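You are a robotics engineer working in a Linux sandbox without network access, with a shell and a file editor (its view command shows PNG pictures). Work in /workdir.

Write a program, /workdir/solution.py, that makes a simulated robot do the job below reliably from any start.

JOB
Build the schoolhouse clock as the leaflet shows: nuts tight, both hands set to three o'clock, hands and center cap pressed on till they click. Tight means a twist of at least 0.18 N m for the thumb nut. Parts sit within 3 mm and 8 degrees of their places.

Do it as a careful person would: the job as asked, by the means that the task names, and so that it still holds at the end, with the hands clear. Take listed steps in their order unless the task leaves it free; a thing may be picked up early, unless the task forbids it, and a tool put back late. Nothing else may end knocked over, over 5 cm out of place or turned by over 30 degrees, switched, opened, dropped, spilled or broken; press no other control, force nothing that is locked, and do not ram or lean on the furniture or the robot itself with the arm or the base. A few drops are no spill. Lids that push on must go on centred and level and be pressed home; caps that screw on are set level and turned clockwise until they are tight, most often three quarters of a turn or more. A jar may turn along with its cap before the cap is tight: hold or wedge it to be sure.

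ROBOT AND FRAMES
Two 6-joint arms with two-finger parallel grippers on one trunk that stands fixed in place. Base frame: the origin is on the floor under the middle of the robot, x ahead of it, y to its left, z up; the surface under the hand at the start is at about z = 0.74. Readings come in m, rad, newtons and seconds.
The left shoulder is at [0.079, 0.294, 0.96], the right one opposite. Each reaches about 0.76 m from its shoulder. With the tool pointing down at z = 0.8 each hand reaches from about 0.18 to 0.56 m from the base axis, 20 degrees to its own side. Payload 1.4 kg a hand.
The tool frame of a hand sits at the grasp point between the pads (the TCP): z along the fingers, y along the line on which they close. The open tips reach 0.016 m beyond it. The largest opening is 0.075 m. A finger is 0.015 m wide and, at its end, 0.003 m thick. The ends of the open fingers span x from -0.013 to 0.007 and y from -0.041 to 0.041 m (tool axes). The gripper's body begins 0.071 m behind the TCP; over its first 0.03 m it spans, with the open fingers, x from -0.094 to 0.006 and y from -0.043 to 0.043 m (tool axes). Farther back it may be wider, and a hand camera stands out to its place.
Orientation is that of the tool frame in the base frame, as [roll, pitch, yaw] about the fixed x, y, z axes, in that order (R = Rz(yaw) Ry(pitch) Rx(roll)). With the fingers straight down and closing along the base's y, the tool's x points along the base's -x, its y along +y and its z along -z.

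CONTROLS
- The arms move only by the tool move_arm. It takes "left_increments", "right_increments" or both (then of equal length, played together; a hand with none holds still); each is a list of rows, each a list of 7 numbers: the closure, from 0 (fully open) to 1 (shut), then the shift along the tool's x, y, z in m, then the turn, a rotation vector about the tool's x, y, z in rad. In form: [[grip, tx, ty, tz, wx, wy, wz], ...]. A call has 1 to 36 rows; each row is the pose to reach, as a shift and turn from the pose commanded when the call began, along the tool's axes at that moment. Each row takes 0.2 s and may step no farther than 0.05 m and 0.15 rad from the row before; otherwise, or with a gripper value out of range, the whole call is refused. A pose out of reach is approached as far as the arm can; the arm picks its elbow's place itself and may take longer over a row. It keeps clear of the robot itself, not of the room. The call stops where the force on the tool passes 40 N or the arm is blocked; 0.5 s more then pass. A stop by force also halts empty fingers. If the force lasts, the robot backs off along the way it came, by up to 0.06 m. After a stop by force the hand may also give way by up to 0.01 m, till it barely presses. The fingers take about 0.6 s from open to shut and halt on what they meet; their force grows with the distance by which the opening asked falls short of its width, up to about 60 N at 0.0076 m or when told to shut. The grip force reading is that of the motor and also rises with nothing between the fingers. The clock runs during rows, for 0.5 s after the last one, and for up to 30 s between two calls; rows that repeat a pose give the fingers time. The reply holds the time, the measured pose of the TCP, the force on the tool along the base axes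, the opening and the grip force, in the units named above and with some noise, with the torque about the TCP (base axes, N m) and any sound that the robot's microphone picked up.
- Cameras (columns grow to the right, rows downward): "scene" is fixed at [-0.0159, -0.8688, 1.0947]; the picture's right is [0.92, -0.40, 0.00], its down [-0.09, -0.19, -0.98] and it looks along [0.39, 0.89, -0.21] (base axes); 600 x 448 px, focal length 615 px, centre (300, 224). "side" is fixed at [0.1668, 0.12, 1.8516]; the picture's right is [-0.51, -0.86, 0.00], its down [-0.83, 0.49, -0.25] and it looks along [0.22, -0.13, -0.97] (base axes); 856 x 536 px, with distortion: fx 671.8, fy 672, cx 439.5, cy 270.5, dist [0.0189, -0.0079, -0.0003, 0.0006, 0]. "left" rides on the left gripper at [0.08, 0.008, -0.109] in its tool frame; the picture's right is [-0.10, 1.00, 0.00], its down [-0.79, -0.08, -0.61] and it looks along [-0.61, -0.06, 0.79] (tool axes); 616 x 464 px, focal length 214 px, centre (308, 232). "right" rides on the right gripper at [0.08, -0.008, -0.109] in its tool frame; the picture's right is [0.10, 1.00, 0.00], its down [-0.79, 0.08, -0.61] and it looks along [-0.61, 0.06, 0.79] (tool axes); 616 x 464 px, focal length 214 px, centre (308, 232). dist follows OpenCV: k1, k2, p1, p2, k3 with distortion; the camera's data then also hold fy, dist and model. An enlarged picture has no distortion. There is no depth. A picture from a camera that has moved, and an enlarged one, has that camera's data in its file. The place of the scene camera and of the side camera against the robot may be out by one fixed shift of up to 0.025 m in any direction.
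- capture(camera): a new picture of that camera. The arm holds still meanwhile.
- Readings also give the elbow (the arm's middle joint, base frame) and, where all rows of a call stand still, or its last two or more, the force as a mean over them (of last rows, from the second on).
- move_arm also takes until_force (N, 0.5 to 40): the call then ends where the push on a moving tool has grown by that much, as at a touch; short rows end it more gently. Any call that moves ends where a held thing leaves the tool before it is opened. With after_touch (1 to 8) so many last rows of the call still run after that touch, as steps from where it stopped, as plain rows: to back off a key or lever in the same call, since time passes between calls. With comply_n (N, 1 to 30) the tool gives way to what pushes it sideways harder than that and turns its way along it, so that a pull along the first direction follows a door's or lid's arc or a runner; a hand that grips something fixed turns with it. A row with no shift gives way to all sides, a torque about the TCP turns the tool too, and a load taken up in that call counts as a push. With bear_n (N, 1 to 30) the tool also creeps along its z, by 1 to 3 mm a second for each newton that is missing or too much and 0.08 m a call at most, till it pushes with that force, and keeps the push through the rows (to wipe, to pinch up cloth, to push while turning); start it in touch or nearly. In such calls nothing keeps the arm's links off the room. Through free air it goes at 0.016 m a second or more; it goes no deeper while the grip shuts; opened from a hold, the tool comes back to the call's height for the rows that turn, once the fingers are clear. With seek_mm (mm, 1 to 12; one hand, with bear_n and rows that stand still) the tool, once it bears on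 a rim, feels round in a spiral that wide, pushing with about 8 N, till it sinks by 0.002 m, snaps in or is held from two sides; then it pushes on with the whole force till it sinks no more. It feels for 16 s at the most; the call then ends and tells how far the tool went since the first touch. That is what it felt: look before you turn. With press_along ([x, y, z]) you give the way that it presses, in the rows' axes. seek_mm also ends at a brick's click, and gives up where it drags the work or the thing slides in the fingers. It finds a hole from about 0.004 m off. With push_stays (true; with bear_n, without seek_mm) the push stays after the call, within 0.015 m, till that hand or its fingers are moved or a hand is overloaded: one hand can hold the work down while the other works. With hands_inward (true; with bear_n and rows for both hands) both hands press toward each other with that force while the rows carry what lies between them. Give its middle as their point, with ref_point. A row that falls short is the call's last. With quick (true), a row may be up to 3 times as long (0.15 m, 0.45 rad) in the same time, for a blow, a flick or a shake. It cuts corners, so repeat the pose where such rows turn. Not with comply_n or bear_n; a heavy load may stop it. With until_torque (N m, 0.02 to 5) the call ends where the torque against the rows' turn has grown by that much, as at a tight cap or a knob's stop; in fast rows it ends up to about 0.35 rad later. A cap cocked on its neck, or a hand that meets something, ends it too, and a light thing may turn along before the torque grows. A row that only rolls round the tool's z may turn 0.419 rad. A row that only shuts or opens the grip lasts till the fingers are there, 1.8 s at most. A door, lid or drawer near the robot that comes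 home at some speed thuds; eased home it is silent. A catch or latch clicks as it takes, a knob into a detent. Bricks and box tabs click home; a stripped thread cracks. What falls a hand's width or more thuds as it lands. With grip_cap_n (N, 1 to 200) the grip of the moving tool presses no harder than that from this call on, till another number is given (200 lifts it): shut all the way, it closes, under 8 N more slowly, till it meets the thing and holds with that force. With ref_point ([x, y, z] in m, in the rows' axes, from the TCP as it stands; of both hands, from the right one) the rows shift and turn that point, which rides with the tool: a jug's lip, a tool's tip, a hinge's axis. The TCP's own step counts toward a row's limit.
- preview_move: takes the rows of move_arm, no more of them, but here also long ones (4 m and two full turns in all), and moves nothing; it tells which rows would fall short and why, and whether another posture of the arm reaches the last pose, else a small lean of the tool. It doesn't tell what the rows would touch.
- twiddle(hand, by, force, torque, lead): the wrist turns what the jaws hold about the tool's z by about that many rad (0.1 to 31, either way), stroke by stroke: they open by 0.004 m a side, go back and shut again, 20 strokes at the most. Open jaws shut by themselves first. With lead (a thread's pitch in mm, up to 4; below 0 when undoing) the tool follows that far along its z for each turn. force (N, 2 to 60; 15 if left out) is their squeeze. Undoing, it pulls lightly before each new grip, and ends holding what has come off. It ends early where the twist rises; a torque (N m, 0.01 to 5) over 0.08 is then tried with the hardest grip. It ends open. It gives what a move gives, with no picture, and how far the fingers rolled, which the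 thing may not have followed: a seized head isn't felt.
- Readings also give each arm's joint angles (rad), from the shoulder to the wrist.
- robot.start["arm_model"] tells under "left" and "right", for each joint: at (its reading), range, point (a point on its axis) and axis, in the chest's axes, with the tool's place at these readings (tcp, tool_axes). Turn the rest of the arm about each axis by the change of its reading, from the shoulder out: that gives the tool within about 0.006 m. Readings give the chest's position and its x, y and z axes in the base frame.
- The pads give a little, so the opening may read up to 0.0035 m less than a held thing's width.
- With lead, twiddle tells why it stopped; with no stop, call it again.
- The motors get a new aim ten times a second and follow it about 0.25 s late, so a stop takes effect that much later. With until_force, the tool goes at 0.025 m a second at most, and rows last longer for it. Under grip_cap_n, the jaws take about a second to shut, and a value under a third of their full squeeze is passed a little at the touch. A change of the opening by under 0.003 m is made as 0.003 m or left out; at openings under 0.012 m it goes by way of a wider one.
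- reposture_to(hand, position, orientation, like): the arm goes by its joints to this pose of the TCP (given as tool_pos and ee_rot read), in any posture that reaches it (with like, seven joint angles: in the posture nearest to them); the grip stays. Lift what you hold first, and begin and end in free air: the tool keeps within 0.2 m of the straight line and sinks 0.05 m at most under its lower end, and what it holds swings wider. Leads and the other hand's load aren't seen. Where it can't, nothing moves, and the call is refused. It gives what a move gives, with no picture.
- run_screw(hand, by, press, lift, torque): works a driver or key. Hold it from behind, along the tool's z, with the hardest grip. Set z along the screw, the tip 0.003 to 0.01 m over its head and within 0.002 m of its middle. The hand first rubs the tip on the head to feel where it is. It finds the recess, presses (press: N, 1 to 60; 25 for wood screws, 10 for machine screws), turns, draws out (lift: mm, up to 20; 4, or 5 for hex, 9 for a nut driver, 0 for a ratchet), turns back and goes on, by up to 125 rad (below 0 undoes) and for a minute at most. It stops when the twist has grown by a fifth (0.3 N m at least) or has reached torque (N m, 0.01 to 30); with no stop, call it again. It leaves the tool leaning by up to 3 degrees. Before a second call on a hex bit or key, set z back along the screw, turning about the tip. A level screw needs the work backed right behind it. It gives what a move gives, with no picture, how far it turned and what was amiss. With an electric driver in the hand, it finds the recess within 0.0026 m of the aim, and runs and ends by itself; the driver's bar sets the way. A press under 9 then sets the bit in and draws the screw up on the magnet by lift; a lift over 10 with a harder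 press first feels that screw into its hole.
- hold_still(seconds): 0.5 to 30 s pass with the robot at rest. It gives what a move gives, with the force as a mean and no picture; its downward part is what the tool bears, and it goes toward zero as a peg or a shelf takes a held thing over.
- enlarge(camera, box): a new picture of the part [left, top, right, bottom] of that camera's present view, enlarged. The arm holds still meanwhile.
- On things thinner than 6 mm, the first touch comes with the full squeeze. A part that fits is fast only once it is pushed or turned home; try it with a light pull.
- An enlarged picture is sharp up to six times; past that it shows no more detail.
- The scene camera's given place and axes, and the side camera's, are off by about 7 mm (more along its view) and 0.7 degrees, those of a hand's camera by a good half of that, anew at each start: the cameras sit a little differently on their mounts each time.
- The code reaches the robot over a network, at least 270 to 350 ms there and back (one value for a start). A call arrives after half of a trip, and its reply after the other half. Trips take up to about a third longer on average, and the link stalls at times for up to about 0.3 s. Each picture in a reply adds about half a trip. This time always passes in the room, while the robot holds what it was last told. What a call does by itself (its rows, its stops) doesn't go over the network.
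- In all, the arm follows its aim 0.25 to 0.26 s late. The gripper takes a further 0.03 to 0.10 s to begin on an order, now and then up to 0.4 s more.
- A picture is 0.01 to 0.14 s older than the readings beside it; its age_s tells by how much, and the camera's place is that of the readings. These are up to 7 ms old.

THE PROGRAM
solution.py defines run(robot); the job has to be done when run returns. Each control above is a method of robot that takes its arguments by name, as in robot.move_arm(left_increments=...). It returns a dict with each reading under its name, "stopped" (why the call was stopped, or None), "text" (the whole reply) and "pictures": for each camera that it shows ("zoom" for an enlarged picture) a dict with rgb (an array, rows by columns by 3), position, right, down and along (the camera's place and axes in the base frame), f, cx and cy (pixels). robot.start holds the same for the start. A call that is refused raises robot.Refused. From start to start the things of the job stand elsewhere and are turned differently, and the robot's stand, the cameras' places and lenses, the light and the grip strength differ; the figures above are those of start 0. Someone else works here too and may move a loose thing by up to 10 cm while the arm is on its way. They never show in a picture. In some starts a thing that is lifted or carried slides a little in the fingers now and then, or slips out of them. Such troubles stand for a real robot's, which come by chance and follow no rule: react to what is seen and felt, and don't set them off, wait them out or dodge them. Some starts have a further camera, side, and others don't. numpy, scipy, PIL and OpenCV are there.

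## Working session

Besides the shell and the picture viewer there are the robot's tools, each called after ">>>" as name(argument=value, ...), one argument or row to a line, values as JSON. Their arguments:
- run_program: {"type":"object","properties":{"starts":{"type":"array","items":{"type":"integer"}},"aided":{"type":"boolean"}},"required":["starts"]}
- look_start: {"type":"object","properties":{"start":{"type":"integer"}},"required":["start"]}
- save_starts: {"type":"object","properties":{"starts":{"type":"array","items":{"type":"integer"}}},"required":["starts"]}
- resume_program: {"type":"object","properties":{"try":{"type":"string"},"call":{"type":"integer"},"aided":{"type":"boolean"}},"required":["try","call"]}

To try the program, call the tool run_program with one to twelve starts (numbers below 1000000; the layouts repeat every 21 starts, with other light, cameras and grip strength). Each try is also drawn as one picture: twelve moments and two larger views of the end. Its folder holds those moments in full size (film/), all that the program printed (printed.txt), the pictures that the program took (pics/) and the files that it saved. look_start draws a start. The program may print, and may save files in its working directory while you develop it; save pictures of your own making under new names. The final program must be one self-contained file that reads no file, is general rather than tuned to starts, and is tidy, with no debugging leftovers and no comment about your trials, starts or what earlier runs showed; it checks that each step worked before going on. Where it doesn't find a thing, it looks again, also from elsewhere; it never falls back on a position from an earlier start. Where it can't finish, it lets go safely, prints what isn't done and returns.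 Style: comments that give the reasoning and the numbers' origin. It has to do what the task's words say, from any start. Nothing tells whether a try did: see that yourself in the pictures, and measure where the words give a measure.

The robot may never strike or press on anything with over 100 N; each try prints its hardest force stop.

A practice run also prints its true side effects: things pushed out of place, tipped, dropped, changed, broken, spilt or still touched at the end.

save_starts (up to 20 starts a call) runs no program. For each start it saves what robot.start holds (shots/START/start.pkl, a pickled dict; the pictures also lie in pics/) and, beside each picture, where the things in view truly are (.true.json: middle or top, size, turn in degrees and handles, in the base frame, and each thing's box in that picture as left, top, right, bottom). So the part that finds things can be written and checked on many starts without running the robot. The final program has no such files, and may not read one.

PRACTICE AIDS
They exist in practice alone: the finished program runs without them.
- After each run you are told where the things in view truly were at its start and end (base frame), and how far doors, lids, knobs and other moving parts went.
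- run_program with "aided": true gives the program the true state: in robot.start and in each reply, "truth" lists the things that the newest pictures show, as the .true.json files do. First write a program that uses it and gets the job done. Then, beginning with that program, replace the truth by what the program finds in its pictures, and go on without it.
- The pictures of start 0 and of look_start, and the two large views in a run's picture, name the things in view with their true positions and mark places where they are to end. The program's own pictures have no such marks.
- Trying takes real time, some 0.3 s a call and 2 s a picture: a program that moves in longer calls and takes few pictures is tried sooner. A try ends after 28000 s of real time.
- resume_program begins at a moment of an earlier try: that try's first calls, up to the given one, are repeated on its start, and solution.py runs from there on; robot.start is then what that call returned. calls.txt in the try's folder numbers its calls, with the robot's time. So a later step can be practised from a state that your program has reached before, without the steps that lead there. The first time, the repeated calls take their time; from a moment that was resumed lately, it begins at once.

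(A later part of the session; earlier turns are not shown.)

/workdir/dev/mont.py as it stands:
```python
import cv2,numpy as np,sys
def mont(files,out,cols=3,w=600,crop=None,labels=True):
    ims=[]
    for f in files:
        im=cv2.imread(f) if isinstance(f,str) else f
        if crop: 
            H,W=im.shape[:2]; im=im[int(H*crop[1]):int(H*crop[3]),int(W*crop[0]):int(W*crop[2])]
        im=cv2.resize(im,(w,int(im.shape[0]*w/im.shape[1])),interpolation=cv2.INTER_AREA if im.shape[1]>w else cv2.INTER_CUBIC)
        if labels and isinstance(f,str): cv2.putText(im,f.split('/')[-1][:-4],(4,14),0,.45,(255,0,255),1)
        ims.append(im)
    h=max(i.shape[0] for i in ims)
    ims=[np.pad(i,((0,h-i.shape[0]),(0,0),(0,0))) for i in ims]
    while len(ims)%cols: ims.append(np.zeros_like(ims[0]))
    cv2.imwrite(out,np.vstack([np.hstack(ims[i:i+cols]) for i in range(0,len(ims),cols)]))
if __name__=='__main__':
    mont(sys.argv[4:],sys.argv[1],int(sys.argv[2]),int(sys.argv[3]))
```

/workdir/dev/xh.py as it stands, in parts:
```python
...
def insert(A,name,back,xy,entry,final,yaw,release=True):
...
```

>>> run_program(
  starts=[144,145,146,147,148,149,150,151,152,153,154,155],
)

```text
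start 144: the program ran to its end; ended at 1438 s after 772 calls; force stops 0; side effects: none; picture: runs/052_start144/film.png
truly, at the start (base frame, m): clock back middle [0.531, 0.02, 0.77], turned -90.0 degrees; minute gear middle [0.713, -0.245, 0.763], turned 126.0 degrees; double gear middle [0.582, -0.19, 0.747], turned -169.0 degrees; hour gear middle [0.494, -0.152, 0.755], turned 152.0 degrees; clock dial middle [0.545, 0.232, 0.746], turned 100.0 degrees; thumb nut middle [0.496, -0.267, 0.745], turned -114.0 degrees; thumb nut middle [0.375, -0.258, 0.745], turned -12.0 degrees; thumb nut middle [0.408, 0.046, 0.745], turned 99.0 degrees; short hour hand middle [0.658, 0.021, 0.744], turned 91.0 degrees; long minute hand middle [0.354, -0.014, 0.744], turned -19.0 degrees; center cap middle [0.396, 0.114, 0.745], turned -164.0 degrees; red bead middle [0.415, -0.448, 0.748], turned -90.0 degrees; yellow bead middle [0.415, -0.382, 0.748], turned -90.0 degrees; blue bead middle [0.415, -0.316, 0.748], turned -90.0 degrees; top bar middle [0.4, -0.6, 0.748], turned -90.0 degrees; green bead middle [0.481, -0.448, 0.748], turned -90.0 degrees
truly, at the end (base frame, m): clock back middle [0.393, -0.024, 0.77], turned -23.0 degrees; minute gear middle [0.385, -0.044, 0.771], turned -170.0 degrees; double gear middle [0.415, -0.056, 0.755], turned 74.0 degrees; hour gear middle [0.385, -0.044, 0.77], turned 143.0 degrees; clock dial middle [0.392, -0.025, 0.77], turned -23.0 degrees; thumb nut middle [0.311, -0.074, 0.773], turned -165.0 degrees; thumb nut middle [0.416, -0.118, 0.773], turned -15.0 degrees; thumb nut middle [0.418, 0.034, 0.773], turned -153.0 degrees; short hour hand middle [0.397, -0.049, 0.781], turned -23.0 degrees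; long minute hand middle [0.394, -0.022, 0.79], turned -23.0 degrees; center cap middle [0.385, -0.044, 0.8], turned 110.0 degrees; blue bead middle [0.415, -0.316, 0.748], turned -90.0 degrees; yellow bead middle [0.415, -0.382, 0.748], turned -90.0 degrees; red bead middle [0.415, -0.448, 0.748], turned -90.0 degrees; yellow bead middle [0.481, -0.316, 0.748], turned -90.0 degrees; blue bead middle [0.481, -0.382, 0.748], turned -90.0 degrees
The clock is built.

start 145: the program ran to its end; ended at 1392 s after 769 calls; force stops 0; side effects: none; picture: runs/052_start145/film.png
truly, at the start (base frame, m): clock back middle [0.547, 0.126, 0.77], turned -104.0 degrees; minute gear middle [0.536, -0.067, 0.763], turned 169.0 degrees; double gear middle [0.662, -0.089, 0.747], turned -86.0 degrees; hour gear middle [0.713, -0.219, 0.755], turned 47.0 degrees; clock dial middle [0.586, 0.341, 0.746], turned -79.0 degrees; thumb nut middle [0.353, 0.161, 0.745], turned 21.0 degrees; thumb nut middle [0.373, 0.011, 0.745], turned -123.0 degrees; thumb nut middle [0.416, -0.082, 0.745], turned -164.0 degrees; short hour hand middle [0.47, -0.045, 0.744], turned -72.0 degrees; long minute hand middle [0.414, 0.28, 0.744], turned 102.0 degrees; center cap middle [0.359, 0.096, 0.745], turned -92.0 degrees; top bar middle [0.4, -0.5, 0.748], turned -90.0 degrees; red bead middle [0.415, -0.348, 0.748], turned -90.0 degrees; yellow bead middle [0.415, -0.282, 0.748], turned -90.0 degrees; middle beam middle [0.465, -0.5, 0.746], turned -90.0 degrees; green bead middle [0.481, -0.348, 0.748], turned -90.0 degrees
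truly, at the end (base frame, m): clock back middle [0.395, -0.08, 0.77], turned 149.0 degrees; minute gear middle [0.405, -0.062, 0.771], turned 75.0 degrees; double gear middle [0.377, -0.046, 0.755], turned -162.0 degrees; hour gear middle [0.405, -0.062, 0.77], turned 13.0 degrees; clock dial middle [0.396, -0.079, 0.77], turned 149.0 degrees; thumb nut middle [0.483, -0.042, 0.773], turned -104.0 degrees; thumb nut middle [0.362, -0.134, 0.773], turned 89.0 degrees; thumb nut middle [0.385, 0.016, 0.773], turned -138.0 degrees; short hour hand middle [0.394, -0.055, 0.781], turned 149.0 degrees; long minute hand middle [0.393, -0.082, 0.79], turned 149.0 degrees; center cap middle [0.405, -0.062, 0.8], turned 180.0 degrees; yellow bead middle [0.415, -0.282, 0.748], turned -90.0 degrees; red bead middle [0.415, -0.348, 0.748], turned -90.0 degrees; blue bead middle [0.415, -0.216, 0.748], turned -90.0 degrees; blue bead middle [0.481, -0.282, 0.748], turned -90.0 degrees; green bead middle [0.481, -0.348, 0.748], turned -90.0 degrees
The clock is built.

start 146: the program ran to its end; ended at 1349 s after 764 calls; force stops 0; side effects: none; picture: runs/052_start146/film.png
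truly, at the start (base frame, m): clock back middle [0.442, 0.126, 0.77], turned -98.0 degrees; minute gear middle [0.272, 0.136, 0.763], turned 65.0 degrees; double gear middle [0.622, -0.259, 0.747], turned -163.0 degrees; hour gear middle [0.305, -0.022, 0.755], turned -166.0 degrees; clock dial middle [0.502, 0.333, 0.746], turned -96.0 degrees; thumb nut middle [0.489, -0.034, 0.745], turned 86.0 degrees; thumb nut middle [0.28, -0.111, 0.745], turned -160.0 degrees; thumb nut middle [0.285, 0.186, 0.745], turned -51.0 degrees; short hour hand middle [0.425, -0.125, 0.744], turned 92.0 degrees; long minute hand middle [0.314, 0.348, 0.744], turned 137.0 degrees; center cap middle [0.557, -0.003, 0.745], turned -158.0 degrees; blue bead middle [0.365, -0.216, 0.748], turned -90.0 degrees; yellow bead middle [0.431, -0.216, 0.748], turned -90.0 degrees; yellow bead middle [0.365, -0.282, 0.748], turned -90.0 degrees; blue bead middle [0.431, -0.282, 0.748], turned -90.0 degrees; red bead middle [0.497, -0.216, 0.748], turned -90.0 degrees
truly, at the end (base frame, m): clock back middle [0.421, 0.114, 0.77], turned -50.0 degrees; minute gear middle [0.405, 0.101, 0.771], turned 99.0 degrees; double gear middle [0.426, 0.076, 0.755], turned -88.0 degrees; hour gear middle [0.405, 0.101, 0.77], turned -140.0 degrees; clock dial middle [0.42, 0.114, 0.77], turned -50.0 degrees; thumb nut middle [0.398, 0.021, 0.773], turned -42.0 degrees; thumb nut middle [0.47, 0.155, 0.773], turned -174.0 degrees; thumb nut middle [0.325, 0.108, 0.773], turned -7.0 degrees; short hour hand middle [0.413, 0.091, 0.781], turned -50.0 degrees; long minute hand middle [0.423, 0.116, 0.79], turned -51.0 degrees; center cap middle [0.405, 0.101, 0.8], turned -56.0 degrees; yellow bead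 middle [0.365, -0.282, 0.748], turned -90.0 degrees; red bead middle [0.365, -0.348, 0.748], turned -90.0 degrees; blue bead middle [0.365, -0.216, 0.748], turned -90.0 degrees; blue bead middle [0.431, -0.282, 0.748], turned -90.0 degrees; green bead middle [0.431, -0.348, 0.748], turned -90.0 degrees
The clock is built.

start 147: the program ran to its end; ended at 1494 s after 803 calls; force stops 0; side effects: none; picture: runs/052_start147/film.png
truly, at the start (base frame, m): clock back middle [0.471, 0.122, 0.77], turned -89.0 degrees; minute gear middle [0.479, -0.022, 0.763], turned 158.0 degrees; double gear middle [0.303, 0.034, 0.747], turned 21.0 degrees; hour gear middle [0.619, 0.174, 0.755], turned -10.0 degrees; clock dial middle [0.543, 0.323, 0.746], turned 75.0 degrees; thumb nut middle [0.309, -0.167, 0.745], turned 39.0 degrees; thumb nut middle [0.389, 0.0, 0.745], turned -154.0 degrees; thumb nut middle [0.555, 0.002, 0.745], turned -5.0 degrees; short hour hand middle [0.539, -0.091, 0.744], turned -137.0 degrees; long minute hand middle [0.316, 0.138, 0.744], turned 111.0 degrees; center cap middle [0.363, -0.1, 0.745], turned 82.0 degrees; blue bead middle [0.365, -0.216, 0.748], turned -90.0 degrees; yellow bead middle [0.431, -0.216, 0.748], turned -90.0 degrees; yellow bead middle [0.365, -0.282, 0.748], turned -90.0 degrees; red bead middle [0.497, -0.216, 0.748], turned -90.0 degrees; blue bead middle [0.431, -0.282, 0.748], turned -90.0 degrees
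truly, at the end (base frame, m): clock back middle [0.349, 0.049, 0.77], turned 22.0 degrees; minute gear middle [0.357, 0.03, 0.771], turned 87.0 degrees; double gear middle [0.387, 0.042, 0.755], turned 25.0 degrees; hour gear middle [0.357, 0.03, 0.77], turned 67.0 degrees; clock dial middle [0.35, 0.049, 0.77], turned 22.0 degrees; thumb nut middle [0.432, -0.001, 0.773], turned 100.0 degrees; thumb nut middle [0.325, 0.108, 0.773], turned -66.0 degrees; thumb nut middle [0.326, -0.044, 0.773], turned -29.0 degrees; short hour hand middle [0.369, 0.035, 0.781], turned 22.0 degrees; long minute hand middle [0.348, 0.052, 0.79], turned 22.0 degrees; center cap middle [0.357, 0.03, 0.8], turned 166.0 degrees; yellow bead middle [0.365, -0.282, 0.748], turned -90.0 degrees; red bead middle [0.365, -0.348, 0.748], turned -90.0 degrees; blue bead middle [0.365, -0.216, 0.748], turned -90.0 degrees; blue bead middle [0.431, -0.282, 0.748], turned -90.0 degrees; green bead middle [0.431, -0.348, 0.748], turned -90.0 degrees
The clock is built.

start 148: the program ran to its end; ended at 1439 s after 783 calls; force stops 0; side effects: none; picture: runs/052_start148/film.png
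truly, at the start (base frame, m): clock back middle [0.587, 0.066, 0.77], turned -93.0 degrees; minute gear middle [0.355, 0.152, 0.763], turned -99.0 degrees; double gear middle [0.646, 0.291, 0.747], turned 170.0 degrees; hour gear middle [0.587, -0.139, 0.755], turned 84.0 degrees; clock dial middle [0.512, 0.334, 0.746], turned 0.0 degrees; thumb nut middle [0.38, -0.151, 0.745], turned -90.0 degrees; thumb nut middle [0.507, -0.097, 0.745], turned 68.0 degrees; thumb nut middle [0.435, 0.158, 0.745], turned -145.0 degrees; short hour hand middle [0.369, 0.075, 0.744], turned -65.0 degrees; long minute hand middle [0.378, 0.249, 0.744], turned 132.0 degrees; center cap middle [0.423, 0.053, 0.745], turned -152.0 degrees; red bead middle [0.415, -0.348, 0.748], turned -90.0 degrees; top bar middle [0.4, -0.5, 0.748], turned -90.0 degrees; yellow bead middle [0.415, -0.282, 0.748], turned -90.0 degrees; middle beam middle [0.465, -0.5, 0.746], turned -90.0 degrees; green bead middle [0.481, -0.348, 0.748], turned -90.0 degrees
truly, at the end (base frame, m): clock back middle [0.41, -0.047, 0.77], turned 3.0 degrees; minute gear middle [0.411, -0.068, 0.771], turned -127.0 degrees; double gear middle [0.443, -0.066, 0.755], turned 178.0 degrees; hour gear middle [0.411, -0.068, 0.77], turned -142.0 degrees; clock dial middle [0.41, -0.048, 0.77], turned 3.0 degrees; thumb nut middle [0.406, 0.016, 0.773], turned -2.0 degrees; thumb nut middle [0.471, -0.121, 0.773], turned -16.0 degrees; thumb nut middle [0.357, -0.128, 0.773], turned 169.0 degrees; short hour hand middle [0.424, -0.067, 0.781], turned 3.0 degrees; long minute hand middle [0.41, -0.044, 0.79], turned 3.0 degrees; center cap middle [0.411, -0.068, 0.8], turned -132.0 degrees; yellow bead middle [0.415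, -0.282, 0.748], turned -90.0 degrees; red bead middle [0.415, -0.348, 0.748], turned -90.0 degrees; blue bead middle [0.415, -0.216, 0.748], turned -90.0 degrees; blue bead middle [0.481, -0.282, 0.748], turned -90.0 degrees; green bead middle [0.481, -0.348, 0.748], turned -90.0 degrees
The clock is built.

start 149: the program ran to its end; ended at 1464 s after 800 calls; force stops 0; side effects: none; picture: runs/052_start149/film.png
truly, at the start (base frame, m): clock back middle [0.515, 0.157, 0.77], turned -82.0 degrees; minute gear middle [0.384, 0.104, 0.763], turned 44.0 degrees; double gear middle [0.667, 0.094, 0.747], turned 84.0 degrees; hour gear middle [0.577, 0.009, 0.755], turned 66.0 degrees; clock dial middle [0.556, 0.395, 0.746], turned -38.0 degrees; thumb nut middle [0.436, -0.053, 0.745], turned -121.0 degrees; thumb nut middle [0.651, -0.168, 0.745], turned -154.0 degrees; thumb nut middle [0.429, 0.014, 0.745], turned -144.0 degrees; short hour hand middle [0.334, 0.089, 0.744], turned -95.0 degrees; long minute hand middle [0.384, 0.3, 0.744], turned 119.0 degrees; center cap middle [0.588, -0.085, 0.745], turned 102.0 degrees; top bar middle [0.4, -0.45, 0.748], turned -90.0 degrees; middle beam middle [0.465, -0.45, 0.746], turned -90.0 degrees; red bead middle [0.415, -0.298, 0.748], turned -90.0 degrees; green bead middle [0.481, -0.298, 0.748], turned -90.0 degrees; yellow bead middle [0.415, -0.232, 0.748], turned -90.0 degrees
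truly, at the end (base frame, m): clock back middle [0.421, 0.095, 0.77], turned -56.0 degrees; minute gear middle [0.404, 0.083, 0.771], turned 64.0 degrees; double gear middle [0.421, 0.056, 0.755], turned -158.0 degrees; hour gear middle [0.403, 0.083, 0.77], turned -178.0 degrees; clock dial middle [0.419, 0.094, 0.77], turned -56.0 degrees; thumb nut middle [0.473, 0.13, 0.773], turned -7.0 degrees; thumb nut middle [0.388, 0.004, 0.773], turned -116.0 degrees; thumb nut middle [0.325, 0.099, 0.773], turned -91.0 degrees; short hour hand middle [0.41, 0.073, 0.781], turned -56.0 degrees; long minute hand middle [0.423, 0.096, 0.79], turned -56.0 degrees; center cap middle [0.404, 0.083, 0.8], turned -156.0 degrees; red bead middle [0.415, -0.298, 0.748], turned -90.0 degrees; yellow bead middle [0.415, -0.232, 0.748], turned -90.0 degrees; top bar middle [0.4, -0.45, 0.748], turned -90.0 degrees; blue bead middle [0.415, -0.166, 0.748], turned -90.0 degrees; green bead middle [0.481, -0.298, 0.748], turned -90.0 degrees
The clock is built.

start 150: the program ran to its end; ended at 1494 s after 809 calls; force stops 1, the hardest at 40 N; side effects: none; picture: runs/052_start150/film.png
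truly, at the start (base frame, m): clock back middle [0.445, 0.134, 0.77], turned 0.0 degrees; minute gear middle [0.61, 0.045, 0.763], turned -128.0 degrees; double gear middle [0.557, -0.025, 0.747], turned 71.0 degrees; hour gear middle [0.537, -0.128, 0.755], turned -82.0 degrees; clock dial middle [0.591, 0.338, 0.746], turned -98.0 degrees; thumb nut middle [0.579, 0.106, 0.745], turned -43.0 degrees; thumb nut middle [0.453, -0.031, 0.745], turned -159.0 degrees; thumb nut middle [0.432, -0.105, 0.745], turned 120.0 degrees; short hour hand middle [0.665, -0.118, 0.744], turned -131.0 degrees; long minute hand middle [0.376, 0.344, 0.744], turned -29.0 degrees; center cap middle [0.582, 0.21, 0.745], turned 62.0 degrees; blue bead middle [0.415, -0.216, 0.748], turned -90.0 degrees; yellow bead middle [0.481, -0.216, 0.748], turned -90.0 degrees; yellow bead middle [0.415, -0.282, 0.748], turned -90.0 degrees; blue bead middle [0.481, -0.282, 0.748], turned -90.0 degrees; red bead middle [0.547, -0.216, 0.748], turned -90.0 degrees
truly, at the end (base frame, m): clock back middle [0.412, 0.082, 0.77], turned -177.0 degrees; minute gear middle [0.411, 0.103, 0.771], turned 112.0 degrees; double gear middle [0.379, 0.102, 0.755], turned 26.0 degrees; hour gear middle [0.411, 0.103, 0.77], turned -127.0 degrees; clock dial middle [0.412, 0.084, 0.77], turned -177.0 degrees; thumb nut middle [0.465, 0.163, 0.773], turned -89.0 degrees; thumb nut middle [0.415, 0.02, 0.773], turned 152.0 degrees; thumb nut middle [0.351, 0.157, 0.773], turned 33.0 degrees; short hour hand middle [0.399, 0.103, 0.781], turned -177.0 degrees; long minute hand middle [0.412, 0.08, 0.79], turned -177.0 degrees; center cap middle [0.411, 0.103, 0.8], turned 112.0 degrees; yellow bead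 middle [0.415, -0.282, 0.748], turned -90.0 degrees; red bead middle [0.415, -0.348, 0.748], turned -90.0 degrees; blue bead middle [0.415, -0.216, 0.748], turned -90.0 degrees; blue bead middle [0.481, -0.282, 0.748], turned -90.0 degrees; green bead middle [0.481, -0.348, 0.748], turned -90.0 degrees
The clock is built.

start 151: the program ran to its end; ended at 1401 s after 765 calls; force stops 0; side effects: none; picture: runs/052_start151/film.png
truly, at the start (base frame, m): clock back middle [0.424, 0.138, 0.77], turned 92.0 degrees; minute gear middle [0.523, 0.009, 0.763], turned -160.0 degrees; double gear middle [0.522, -0.063, 0.747], turned 160.0 degrees; hour gear middle [0.632, 0.161, 0.755], turned -81.0 degrees; clock dial middle [0.558, 0.333, 0.746], turned -88.0 degrees; thumb nut middle [0.378, -0.099, 0.745], turned 9.0 degrees; thumb nut middle [0.331, -0.001, 0.745], turned 10.0 degrees; thumb nut middle [0.386, 0.008, 0.745], turned 97.0 degrees; short hour hand middle [0.331, -0.184, 0.744], turned 157.0 degrees; long minute hand middle [0.388, 0.383, 0.744], turned -37.0 degrees; center cap middle [0.598, 0.076, 0.745], turned -136.0 degrees; blue bead middle [0.415, -0.216, 0.748], turned -90.0 degrees; yellow bead middle [0.481, -0.216, 0.748], turned -90.0 degrees; yellow bead middle [0.415, -0.282, 0.748], turned -90.0 degrees; blue bead middle [0.481, -0.282, 0.748], turned -90.0 degrees; red bead middle [0.547, -0.216, 0.748], turned -90.0 degrees
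truly, at the end (base frame, m): clock back middle [0.393, 0.042, 0.77], turned 161.0 degrees; minute gear middle [0.4, 0.061, 0.771], turned -126.0 degrees; double gear middle [0.369, 0.072, 0.755], turned -79.0 degrees; hour gear middle [0.4, 0.061, 0.77], turned -61.0 degrees; clock dial middle [0.393, 0.043, 0.77], turned 161.0 degrees; thumb nut middle [0.372, -0.018, 0.773], turned 25.0 degrees; thumb nut middle [0.472, 0.097, 0.773], turned 42.0 degrees; thumb nut middle [0.364, 0.134, 0.773], turned 127.0 degrees; short hour hand middle [0.388, 0.066, 0.781], turned 161.0 degrees; long minute hand middle [0.392, 0.039, 0.79], turned 161.0 degrees; center cap middle [0.4, 0.061, 0.8], turned 149.0 degrees; yellow bead middle [0.415, -0.282, 0.748], turned -90.0 degrees; red bead middle [0.415, -0.348, 0.748], turned -90.0 degrees; blue bead middle [0.415, -0.216, 0.748], turned -90.0 degrees; top bar middle [0.4, -0.5, 0.748], turned -90.0 degrees; blue bead middle [0.481, -0.282, 0.748], turned -90.0 degrees
The clock is built.

start 152: the program ran to its end; ended at 1553 s after 838 calls; force stops 1, the hardest at 40 N; side effects: none; picture: runs/052_start152/film.png
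truly, at the start (base frame, m): clock back middle [0.496, -0.114, 0.77], turned -135.0 degrees; minute gear middle [0.345, -0.042, 0.763], turned 151.0 degrees; double gear middle [0.435, -0.241, 0.747], turned 24.0 degrees; hour gear middle [0.418, 0.053, 0.755], turned 48.0 degrees; clock dial middle [0.658, 0.007, 0.746], turned 137.0 degrees; thumb nut middle [0.453, -0.372, 0.745], turned 106.0 degrees; thumb nut middle [0.407, -0.023, 0.745], turned 130.0 degrees; thumb nut middle [0.536, -0.253, 0.745], turned -157.0 degrees; short hour hand middle [0.283, -0.091, 0.744], turned 15.0 degrees; long minute hand middle [0.493, 0.113, 0.744], turned -122.0 degrees; center cap middle [0.37, -0.32, 0.745], turned 28.0 degrees; yellow bead middle [0.223, -0.316, 0.748], turned -135.0 degrees; red bead middle [0.269, -0.363, 0.748], turned -135.0 degrees; blue bead middle [0.176, -0.269, 0.748], turned -135.0 degrees; blue bead middle [0.176, -0.363, 0.748], turned -135.0 degrees; red bead middle [0.223, -0.409, 0.748], turned -135.0 degrees
truly, at the end (base frame, m): clock back middle [0.355, -0.064, 0.77], turned 14.0 degrees; minute gear middle [0.36, -0.085, 0.771], turned -30.0 degrees; double gear middle [0.391, -0.077, 0.755], turned 5.0 degrees; hour gear middle [0.359, -0.085, 0.77], turned -29.0 degrees; clock dial middle [0.355, -0.064, 0.77], turned 14.0 degrees; thumb nut middle [0.429, -0.126, 0.773], turned -123.0 degrees; thumb nut middle [0.339, -0.003, 0.773], turned -121.0 degrees; thumb nut middle [0.318, -0.153, 0.773], turned -179.0 degrees; short hour hand middle [0.372, -0.082, 0.781], turned 14.0 degrees; long minute hand middle [0.354, -0.062, 0.79], turned 14.0 degrees; center cap middle [0.36, -0.084, 0.8], turned 130.0 degrees; yellow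 bead middle [0.223, -0.316, 0.748], turned -135.0 degrees; blue bead middle [0.176, -0.269, 0.748], turned -135.0 degrees; red bead middle [0.269, -0.363, 0.748], turned -135.0 degrees; blue bead middle [0.176, -0.363, 0.748], turned -135.0 degrees; red bead middle [0.223, -0.409, 0.748], turned -135.0 degrees
The clock is built.

start 153: the program ran to its end; ended at 1424 s after 805 calls; force stops 0; side effects: none; picture: runs/052_start153/film.png
truly, at the start (base frame, m): clock back middle [0.481, 0.02, 0.77], turned -90.0 degrees; minute gear middle [0.465, -0.24, 0.763], turned 10.0 degrees; double gear middle [0.565, -0.152, 0.747], turned -42.0 degrees; hour gear middle [0.57, -0.251, 0.755], turned -105.0 degrees; clock dial middle [0.537, 0.223, 0.746], turned 174.0 degrees; thumb nut middle [0.467, -0.135, 0.745], turned 85.0 degrees; thumb nut middle [0.352, -0.081, 0.745], turned 47.0 degrees; thumb nut middle [0.405, -0.198, 0.745], turned -10.0 degrees; short hour hand middle [0.34, -0.004, 0.744], turned -159.0 degrees; long minute hand middle [0.401, 0.166, 0.744], turned 27.0 degrees; center cap middle [0.621, -0.047, 0.745], turned -170.0 degrees; yellow bead middle [0.431, -0.316, 0.748], turned -90.0 degrees; blue bead middle [0.365, -0.316, 0.748], turned -90.0 degrees; blue bead middle [0.431, -0.382, 0.748], turned -90.0 degrees; yellow bead middle [0.365, -0.382, 0.748], turned -90.0 degrees; red bead middle [0.497, -0.316, 0.748], turned -90.0 degrees
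truly, at the end (base frame, m): clock back middle [0.35, -0.066, 0.77], turned 151.0 degrees; minute gear middle [0.36, -0.047, 0.771], turned -39.0 degrees; double gear middle [0.332, -0.032, 0.755], turned -74.0 degrees; hour gear middle [0.36, -0.048, 0.77], turned 139.0 degrees; clock dial middle [0.351, -0.066, 0.77], turned 151.0 degrees; thumb nut middle [0.338, 0.03, 0.773], turned 41.0 degrees; thumb nut middle [0.32, -0.121, 0.773], turned -47.0 degrees; thumb nut middle [0.438, -0.025, 0.773], turned -103.0 degrees; short hour hand middle [0.349, -0.041, 0.781], turned 151.0 degrees; long minute hand middle [0.349, -0.068, 0.79], turned 151.0 degrees; center cap middle [0.36, -0.048, 0.8], turned -143.0 degrees; blue bead middle [0.365, -0.316, 0.748], turned -90.0 degrees; yellow bead middle [0.365, -0.382, 0.748], turned -90.0 degrees; yellow bead middle [0.431, -0.316, 0.748], turned -90.0 degrees; red bead middle [0.365, -0.448, 0.748], turned -90.0 degrees; blue bead middle [0.431, -0.382, 0.748], turned -90.0 degrees
The clock is built.

start 154: the program ran to its end; ended at 1400 s after 772 calls; force stops 0; side effects: none; picture: runs/052_start154/film.png
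truly, at the start (base frame, m): clock back middle [0.561, -0.078, 0.77], turned 34.0 degrees; minute gear middle [0.385, 0.041, 0.763], turned 28.0 degrees; double gear middle [0.498, -0.396, 0.747], turned -150.0 degrees; hour gear middle [0.533, -0.261, 0.755], turned -154.0 degrees; clock dial middle [0.721, 0.076, 0.746], turned -140.0 degrees; thumb nut middle [0.358, -0.154, 0.745], turned 107.0 degrees; thumb nut middle [0.324, -0.077, 0.745], turned -169.0 degrees; thumb nut middle [0.467, -0.172, 0.745], turned -65.0 degrees; short hour hand middle [0.417, -0.21, 0.744], turned 46.0 degrees; long minute hand middle [0.578, 0.158, 0.744], turned -170.0 degrees; center cap middle [0.462, 0.086, 0.745], turned 29.0 degrees; yellow bead middle [0.293, -0.245, 0.748], turned -135.0 degrees; blue bead middle [0.247, -0.199, 0.748], turned -135.0 degrees; red bead middle [0.34, -0.292, 0.748], turned -135.0 degrees; blue bead middle [0.247, -0.292, 0.748], turned -135.0 degrees; yellow bead middle [0.2, -0.245, 0.748], turned -135.0 degrees
truly, at the end (base frame, m): clock back middle [0.342, -0.066, 0.77], turned 31.0 degrees; minute gear middle [0.352, -0.084, 0.771], turned -138.0 degrees; double gear middle [0.38, -0.067, 0.755], turned -93.0 degrees; hour gear middle [0.352, -0.084, 0.77], turned 5.0 degrees; clock dial middle [0.342, -0.067, 0.77], turned 32.0 degrees; thumb nut middle [0.309, -0.012, 0.773], turned 6.0 degrees; thumb nut middle [0.334, -0.162, 0.773], turned 156.0 degrees; thumb nut middle [0.431, -0.103, 0.773], turned 173.0 degrees; short hour hand middle [0.363, -0.077, 0.781], turned 32.0 degrees; long minute hand middle [0.34, -0.064, 0.79], turned 32.0 degrees; center cap middle [0.352, -0.084, 0.8], turned 77.0 degrees; blue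 bead middle [0.247, -0.292, 0.748], turned -135.0 degrees; green bead middle [0.2, -0.339, 0.748], turned -135.0 degrees; yellow bead middle [0.2, -0.245, 0.748], turned -135.0 degrees; red bead middle [0.153, -0.292, 0.748], turned -135.0 degrees; red bead middle [0.293, -0.339, 0.748], turned -135.0 degrees
The clock is built.

start 155: the program ran to its end; ended at 1305 s after 699 calls; force stops 0; side effects: none; picture: runs/052_start155/film.png
truly, at the start (base frame, m): clock back middle [0.473, 0.123, 0.77], turned -94.0 degrees; minute gear middle [0.456, -0.119, 0.763], turned 2.0 degrees; double gear middle [0.623, 0.166, 0.747], turned 69.0 degrees; hour gear middle [0.601, -0.149, 0.755], turned -177.0 degrees; clock dial middle [0.521, 0.35, 0.746], turned 49.0 degrees; thumb nut middle [0.301, -0.137, 0.745], turned -146.0 degrees; thumb nut middle [0.484, -0.05, 0.745], turned -46.0 degrees; thumb nut middle [0.33, 0.092, 0.745], turned -74.0 degrees; short hour hand middle [0.344, 0.297, 0.744], turned -53.0 degrees; long minute hand middle [0.338, 0.394, 0.744], turned 52.0 degrees; center cap middle [0.386, -0.052, 0.745], turned -133.0 degrees; red bead middle [0.365, -0.348, 0.748], turned -90.0 degrees; top bar middle [0.35, -0.5, 0.748], turned -90.0 degrees; yellow bead middle [0.365, -0.282, 0.748], turned -90.0 degrees; green bead middle [0.431, -0.348, 0.748], turned -90.0 degrees; middle beam middle [0.415, -0.5, 0.746], turned -90.0 degrees
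truly, at the end (base frame, m): clock back middle [0.348, 0.092, 0.77], turned 24.0 degrees; minute gear middle [0.356, 0.073, 0.771], turned 139.0 degrees; double gear middle [0.386, 0.086, 0.755], turned 104.0 degrees; hour gear middle [0.356, 0.074, 0.77], turned -132.0 degrees; clock dial middle [0.348, 0.092, 0.77], turned 24.0 degrees; thumb nut middle [0.432, 0.044, 0.773], turned -104.0 degrees; thumb nut middle [0.328, -0.002, 0.773], turned -144.0 degrees; thumb nut middle [0.323, 0.15, 0.773], turned -60.0 degrees; short hour hand middle [0.368, 0.079, 0.781], turned 23.0 degrees; long minute hand middle [0.347, 0.095, 0.79], turned 24.0 degrees; center cap middle [0.357, 0.073, 0.8], turned -90.0 degrees; yellow bead middle [0.365, -0.282, 0.748], turned -90.0 degrees; red bead middle [0.365, -0.348, 0.748], turned -90.0 degrees; blue bead middle [0.365, -0.216, 0.748], turned -90.0 degrees; blue bead middle [0.431, -0.282, 0.748], turned -90.0 degrees; green bead middle [0.431, -0.348, 0.748], turned -90.0 degrees
The clock is built.
```

```bash
cd /workdir; cmp solution.py runs/052_start155/solution.py && cmp solution.py runs/050_start126/solution.py && echo identical; for s in $(seq 144 155); do echo -n "$s: "; grep reposture runs/052_start$s/calls.txt | awk '{printf "call %s at %s s; ",$1,$2}'; echo; done; python3 - <<'E'
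import glob,sys,cv2,numpy as np
sys.path.insert(0,'dev')
from mont import mont
ims=[]
for s in range(144,156):
    z=sorted(glob.glob(f'runs/052_start{s}/pics/*_zoom.png'),key=lambda f:int(f.split('/')[-1].split('_')[0]))
    im=cv2.imread(z[-2]); cv2.putText(im,str(s),(8,40),0,1.3,(255,0,255),3); ims.append(im)
mont(ims,'tmp/m.png',4,360)
E
```

```text
identical
144: 
145: 
146: 
147: 
148: 
149: 
150: call 531 at 991.3 s; call 535 at 996.9 s; 
151: 
152: call 559 at 1041.5 s; call 563 at 1046.9 s; 
153: 
154: 
155: 
```

View /workdir/tmp/m.png

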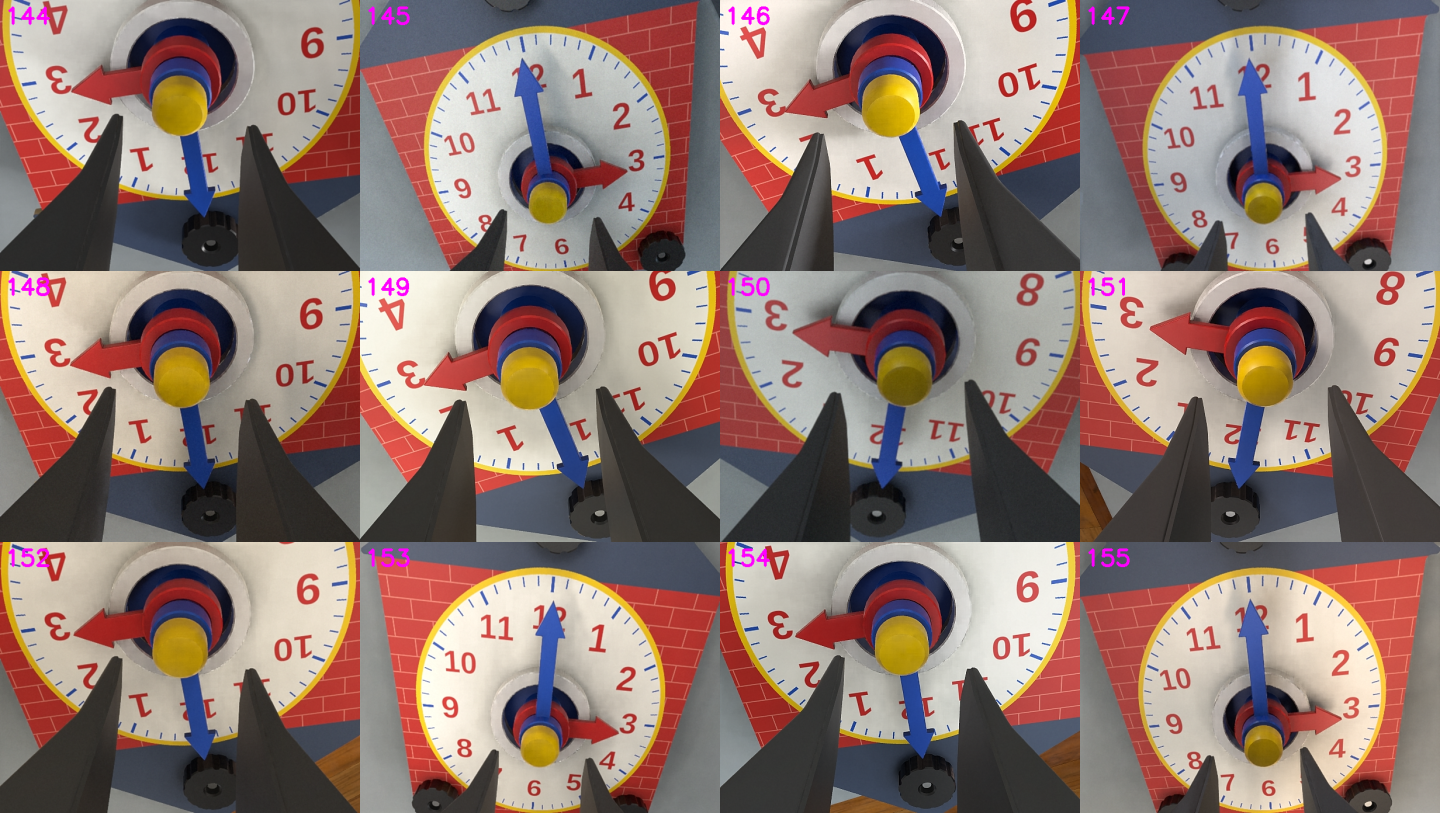

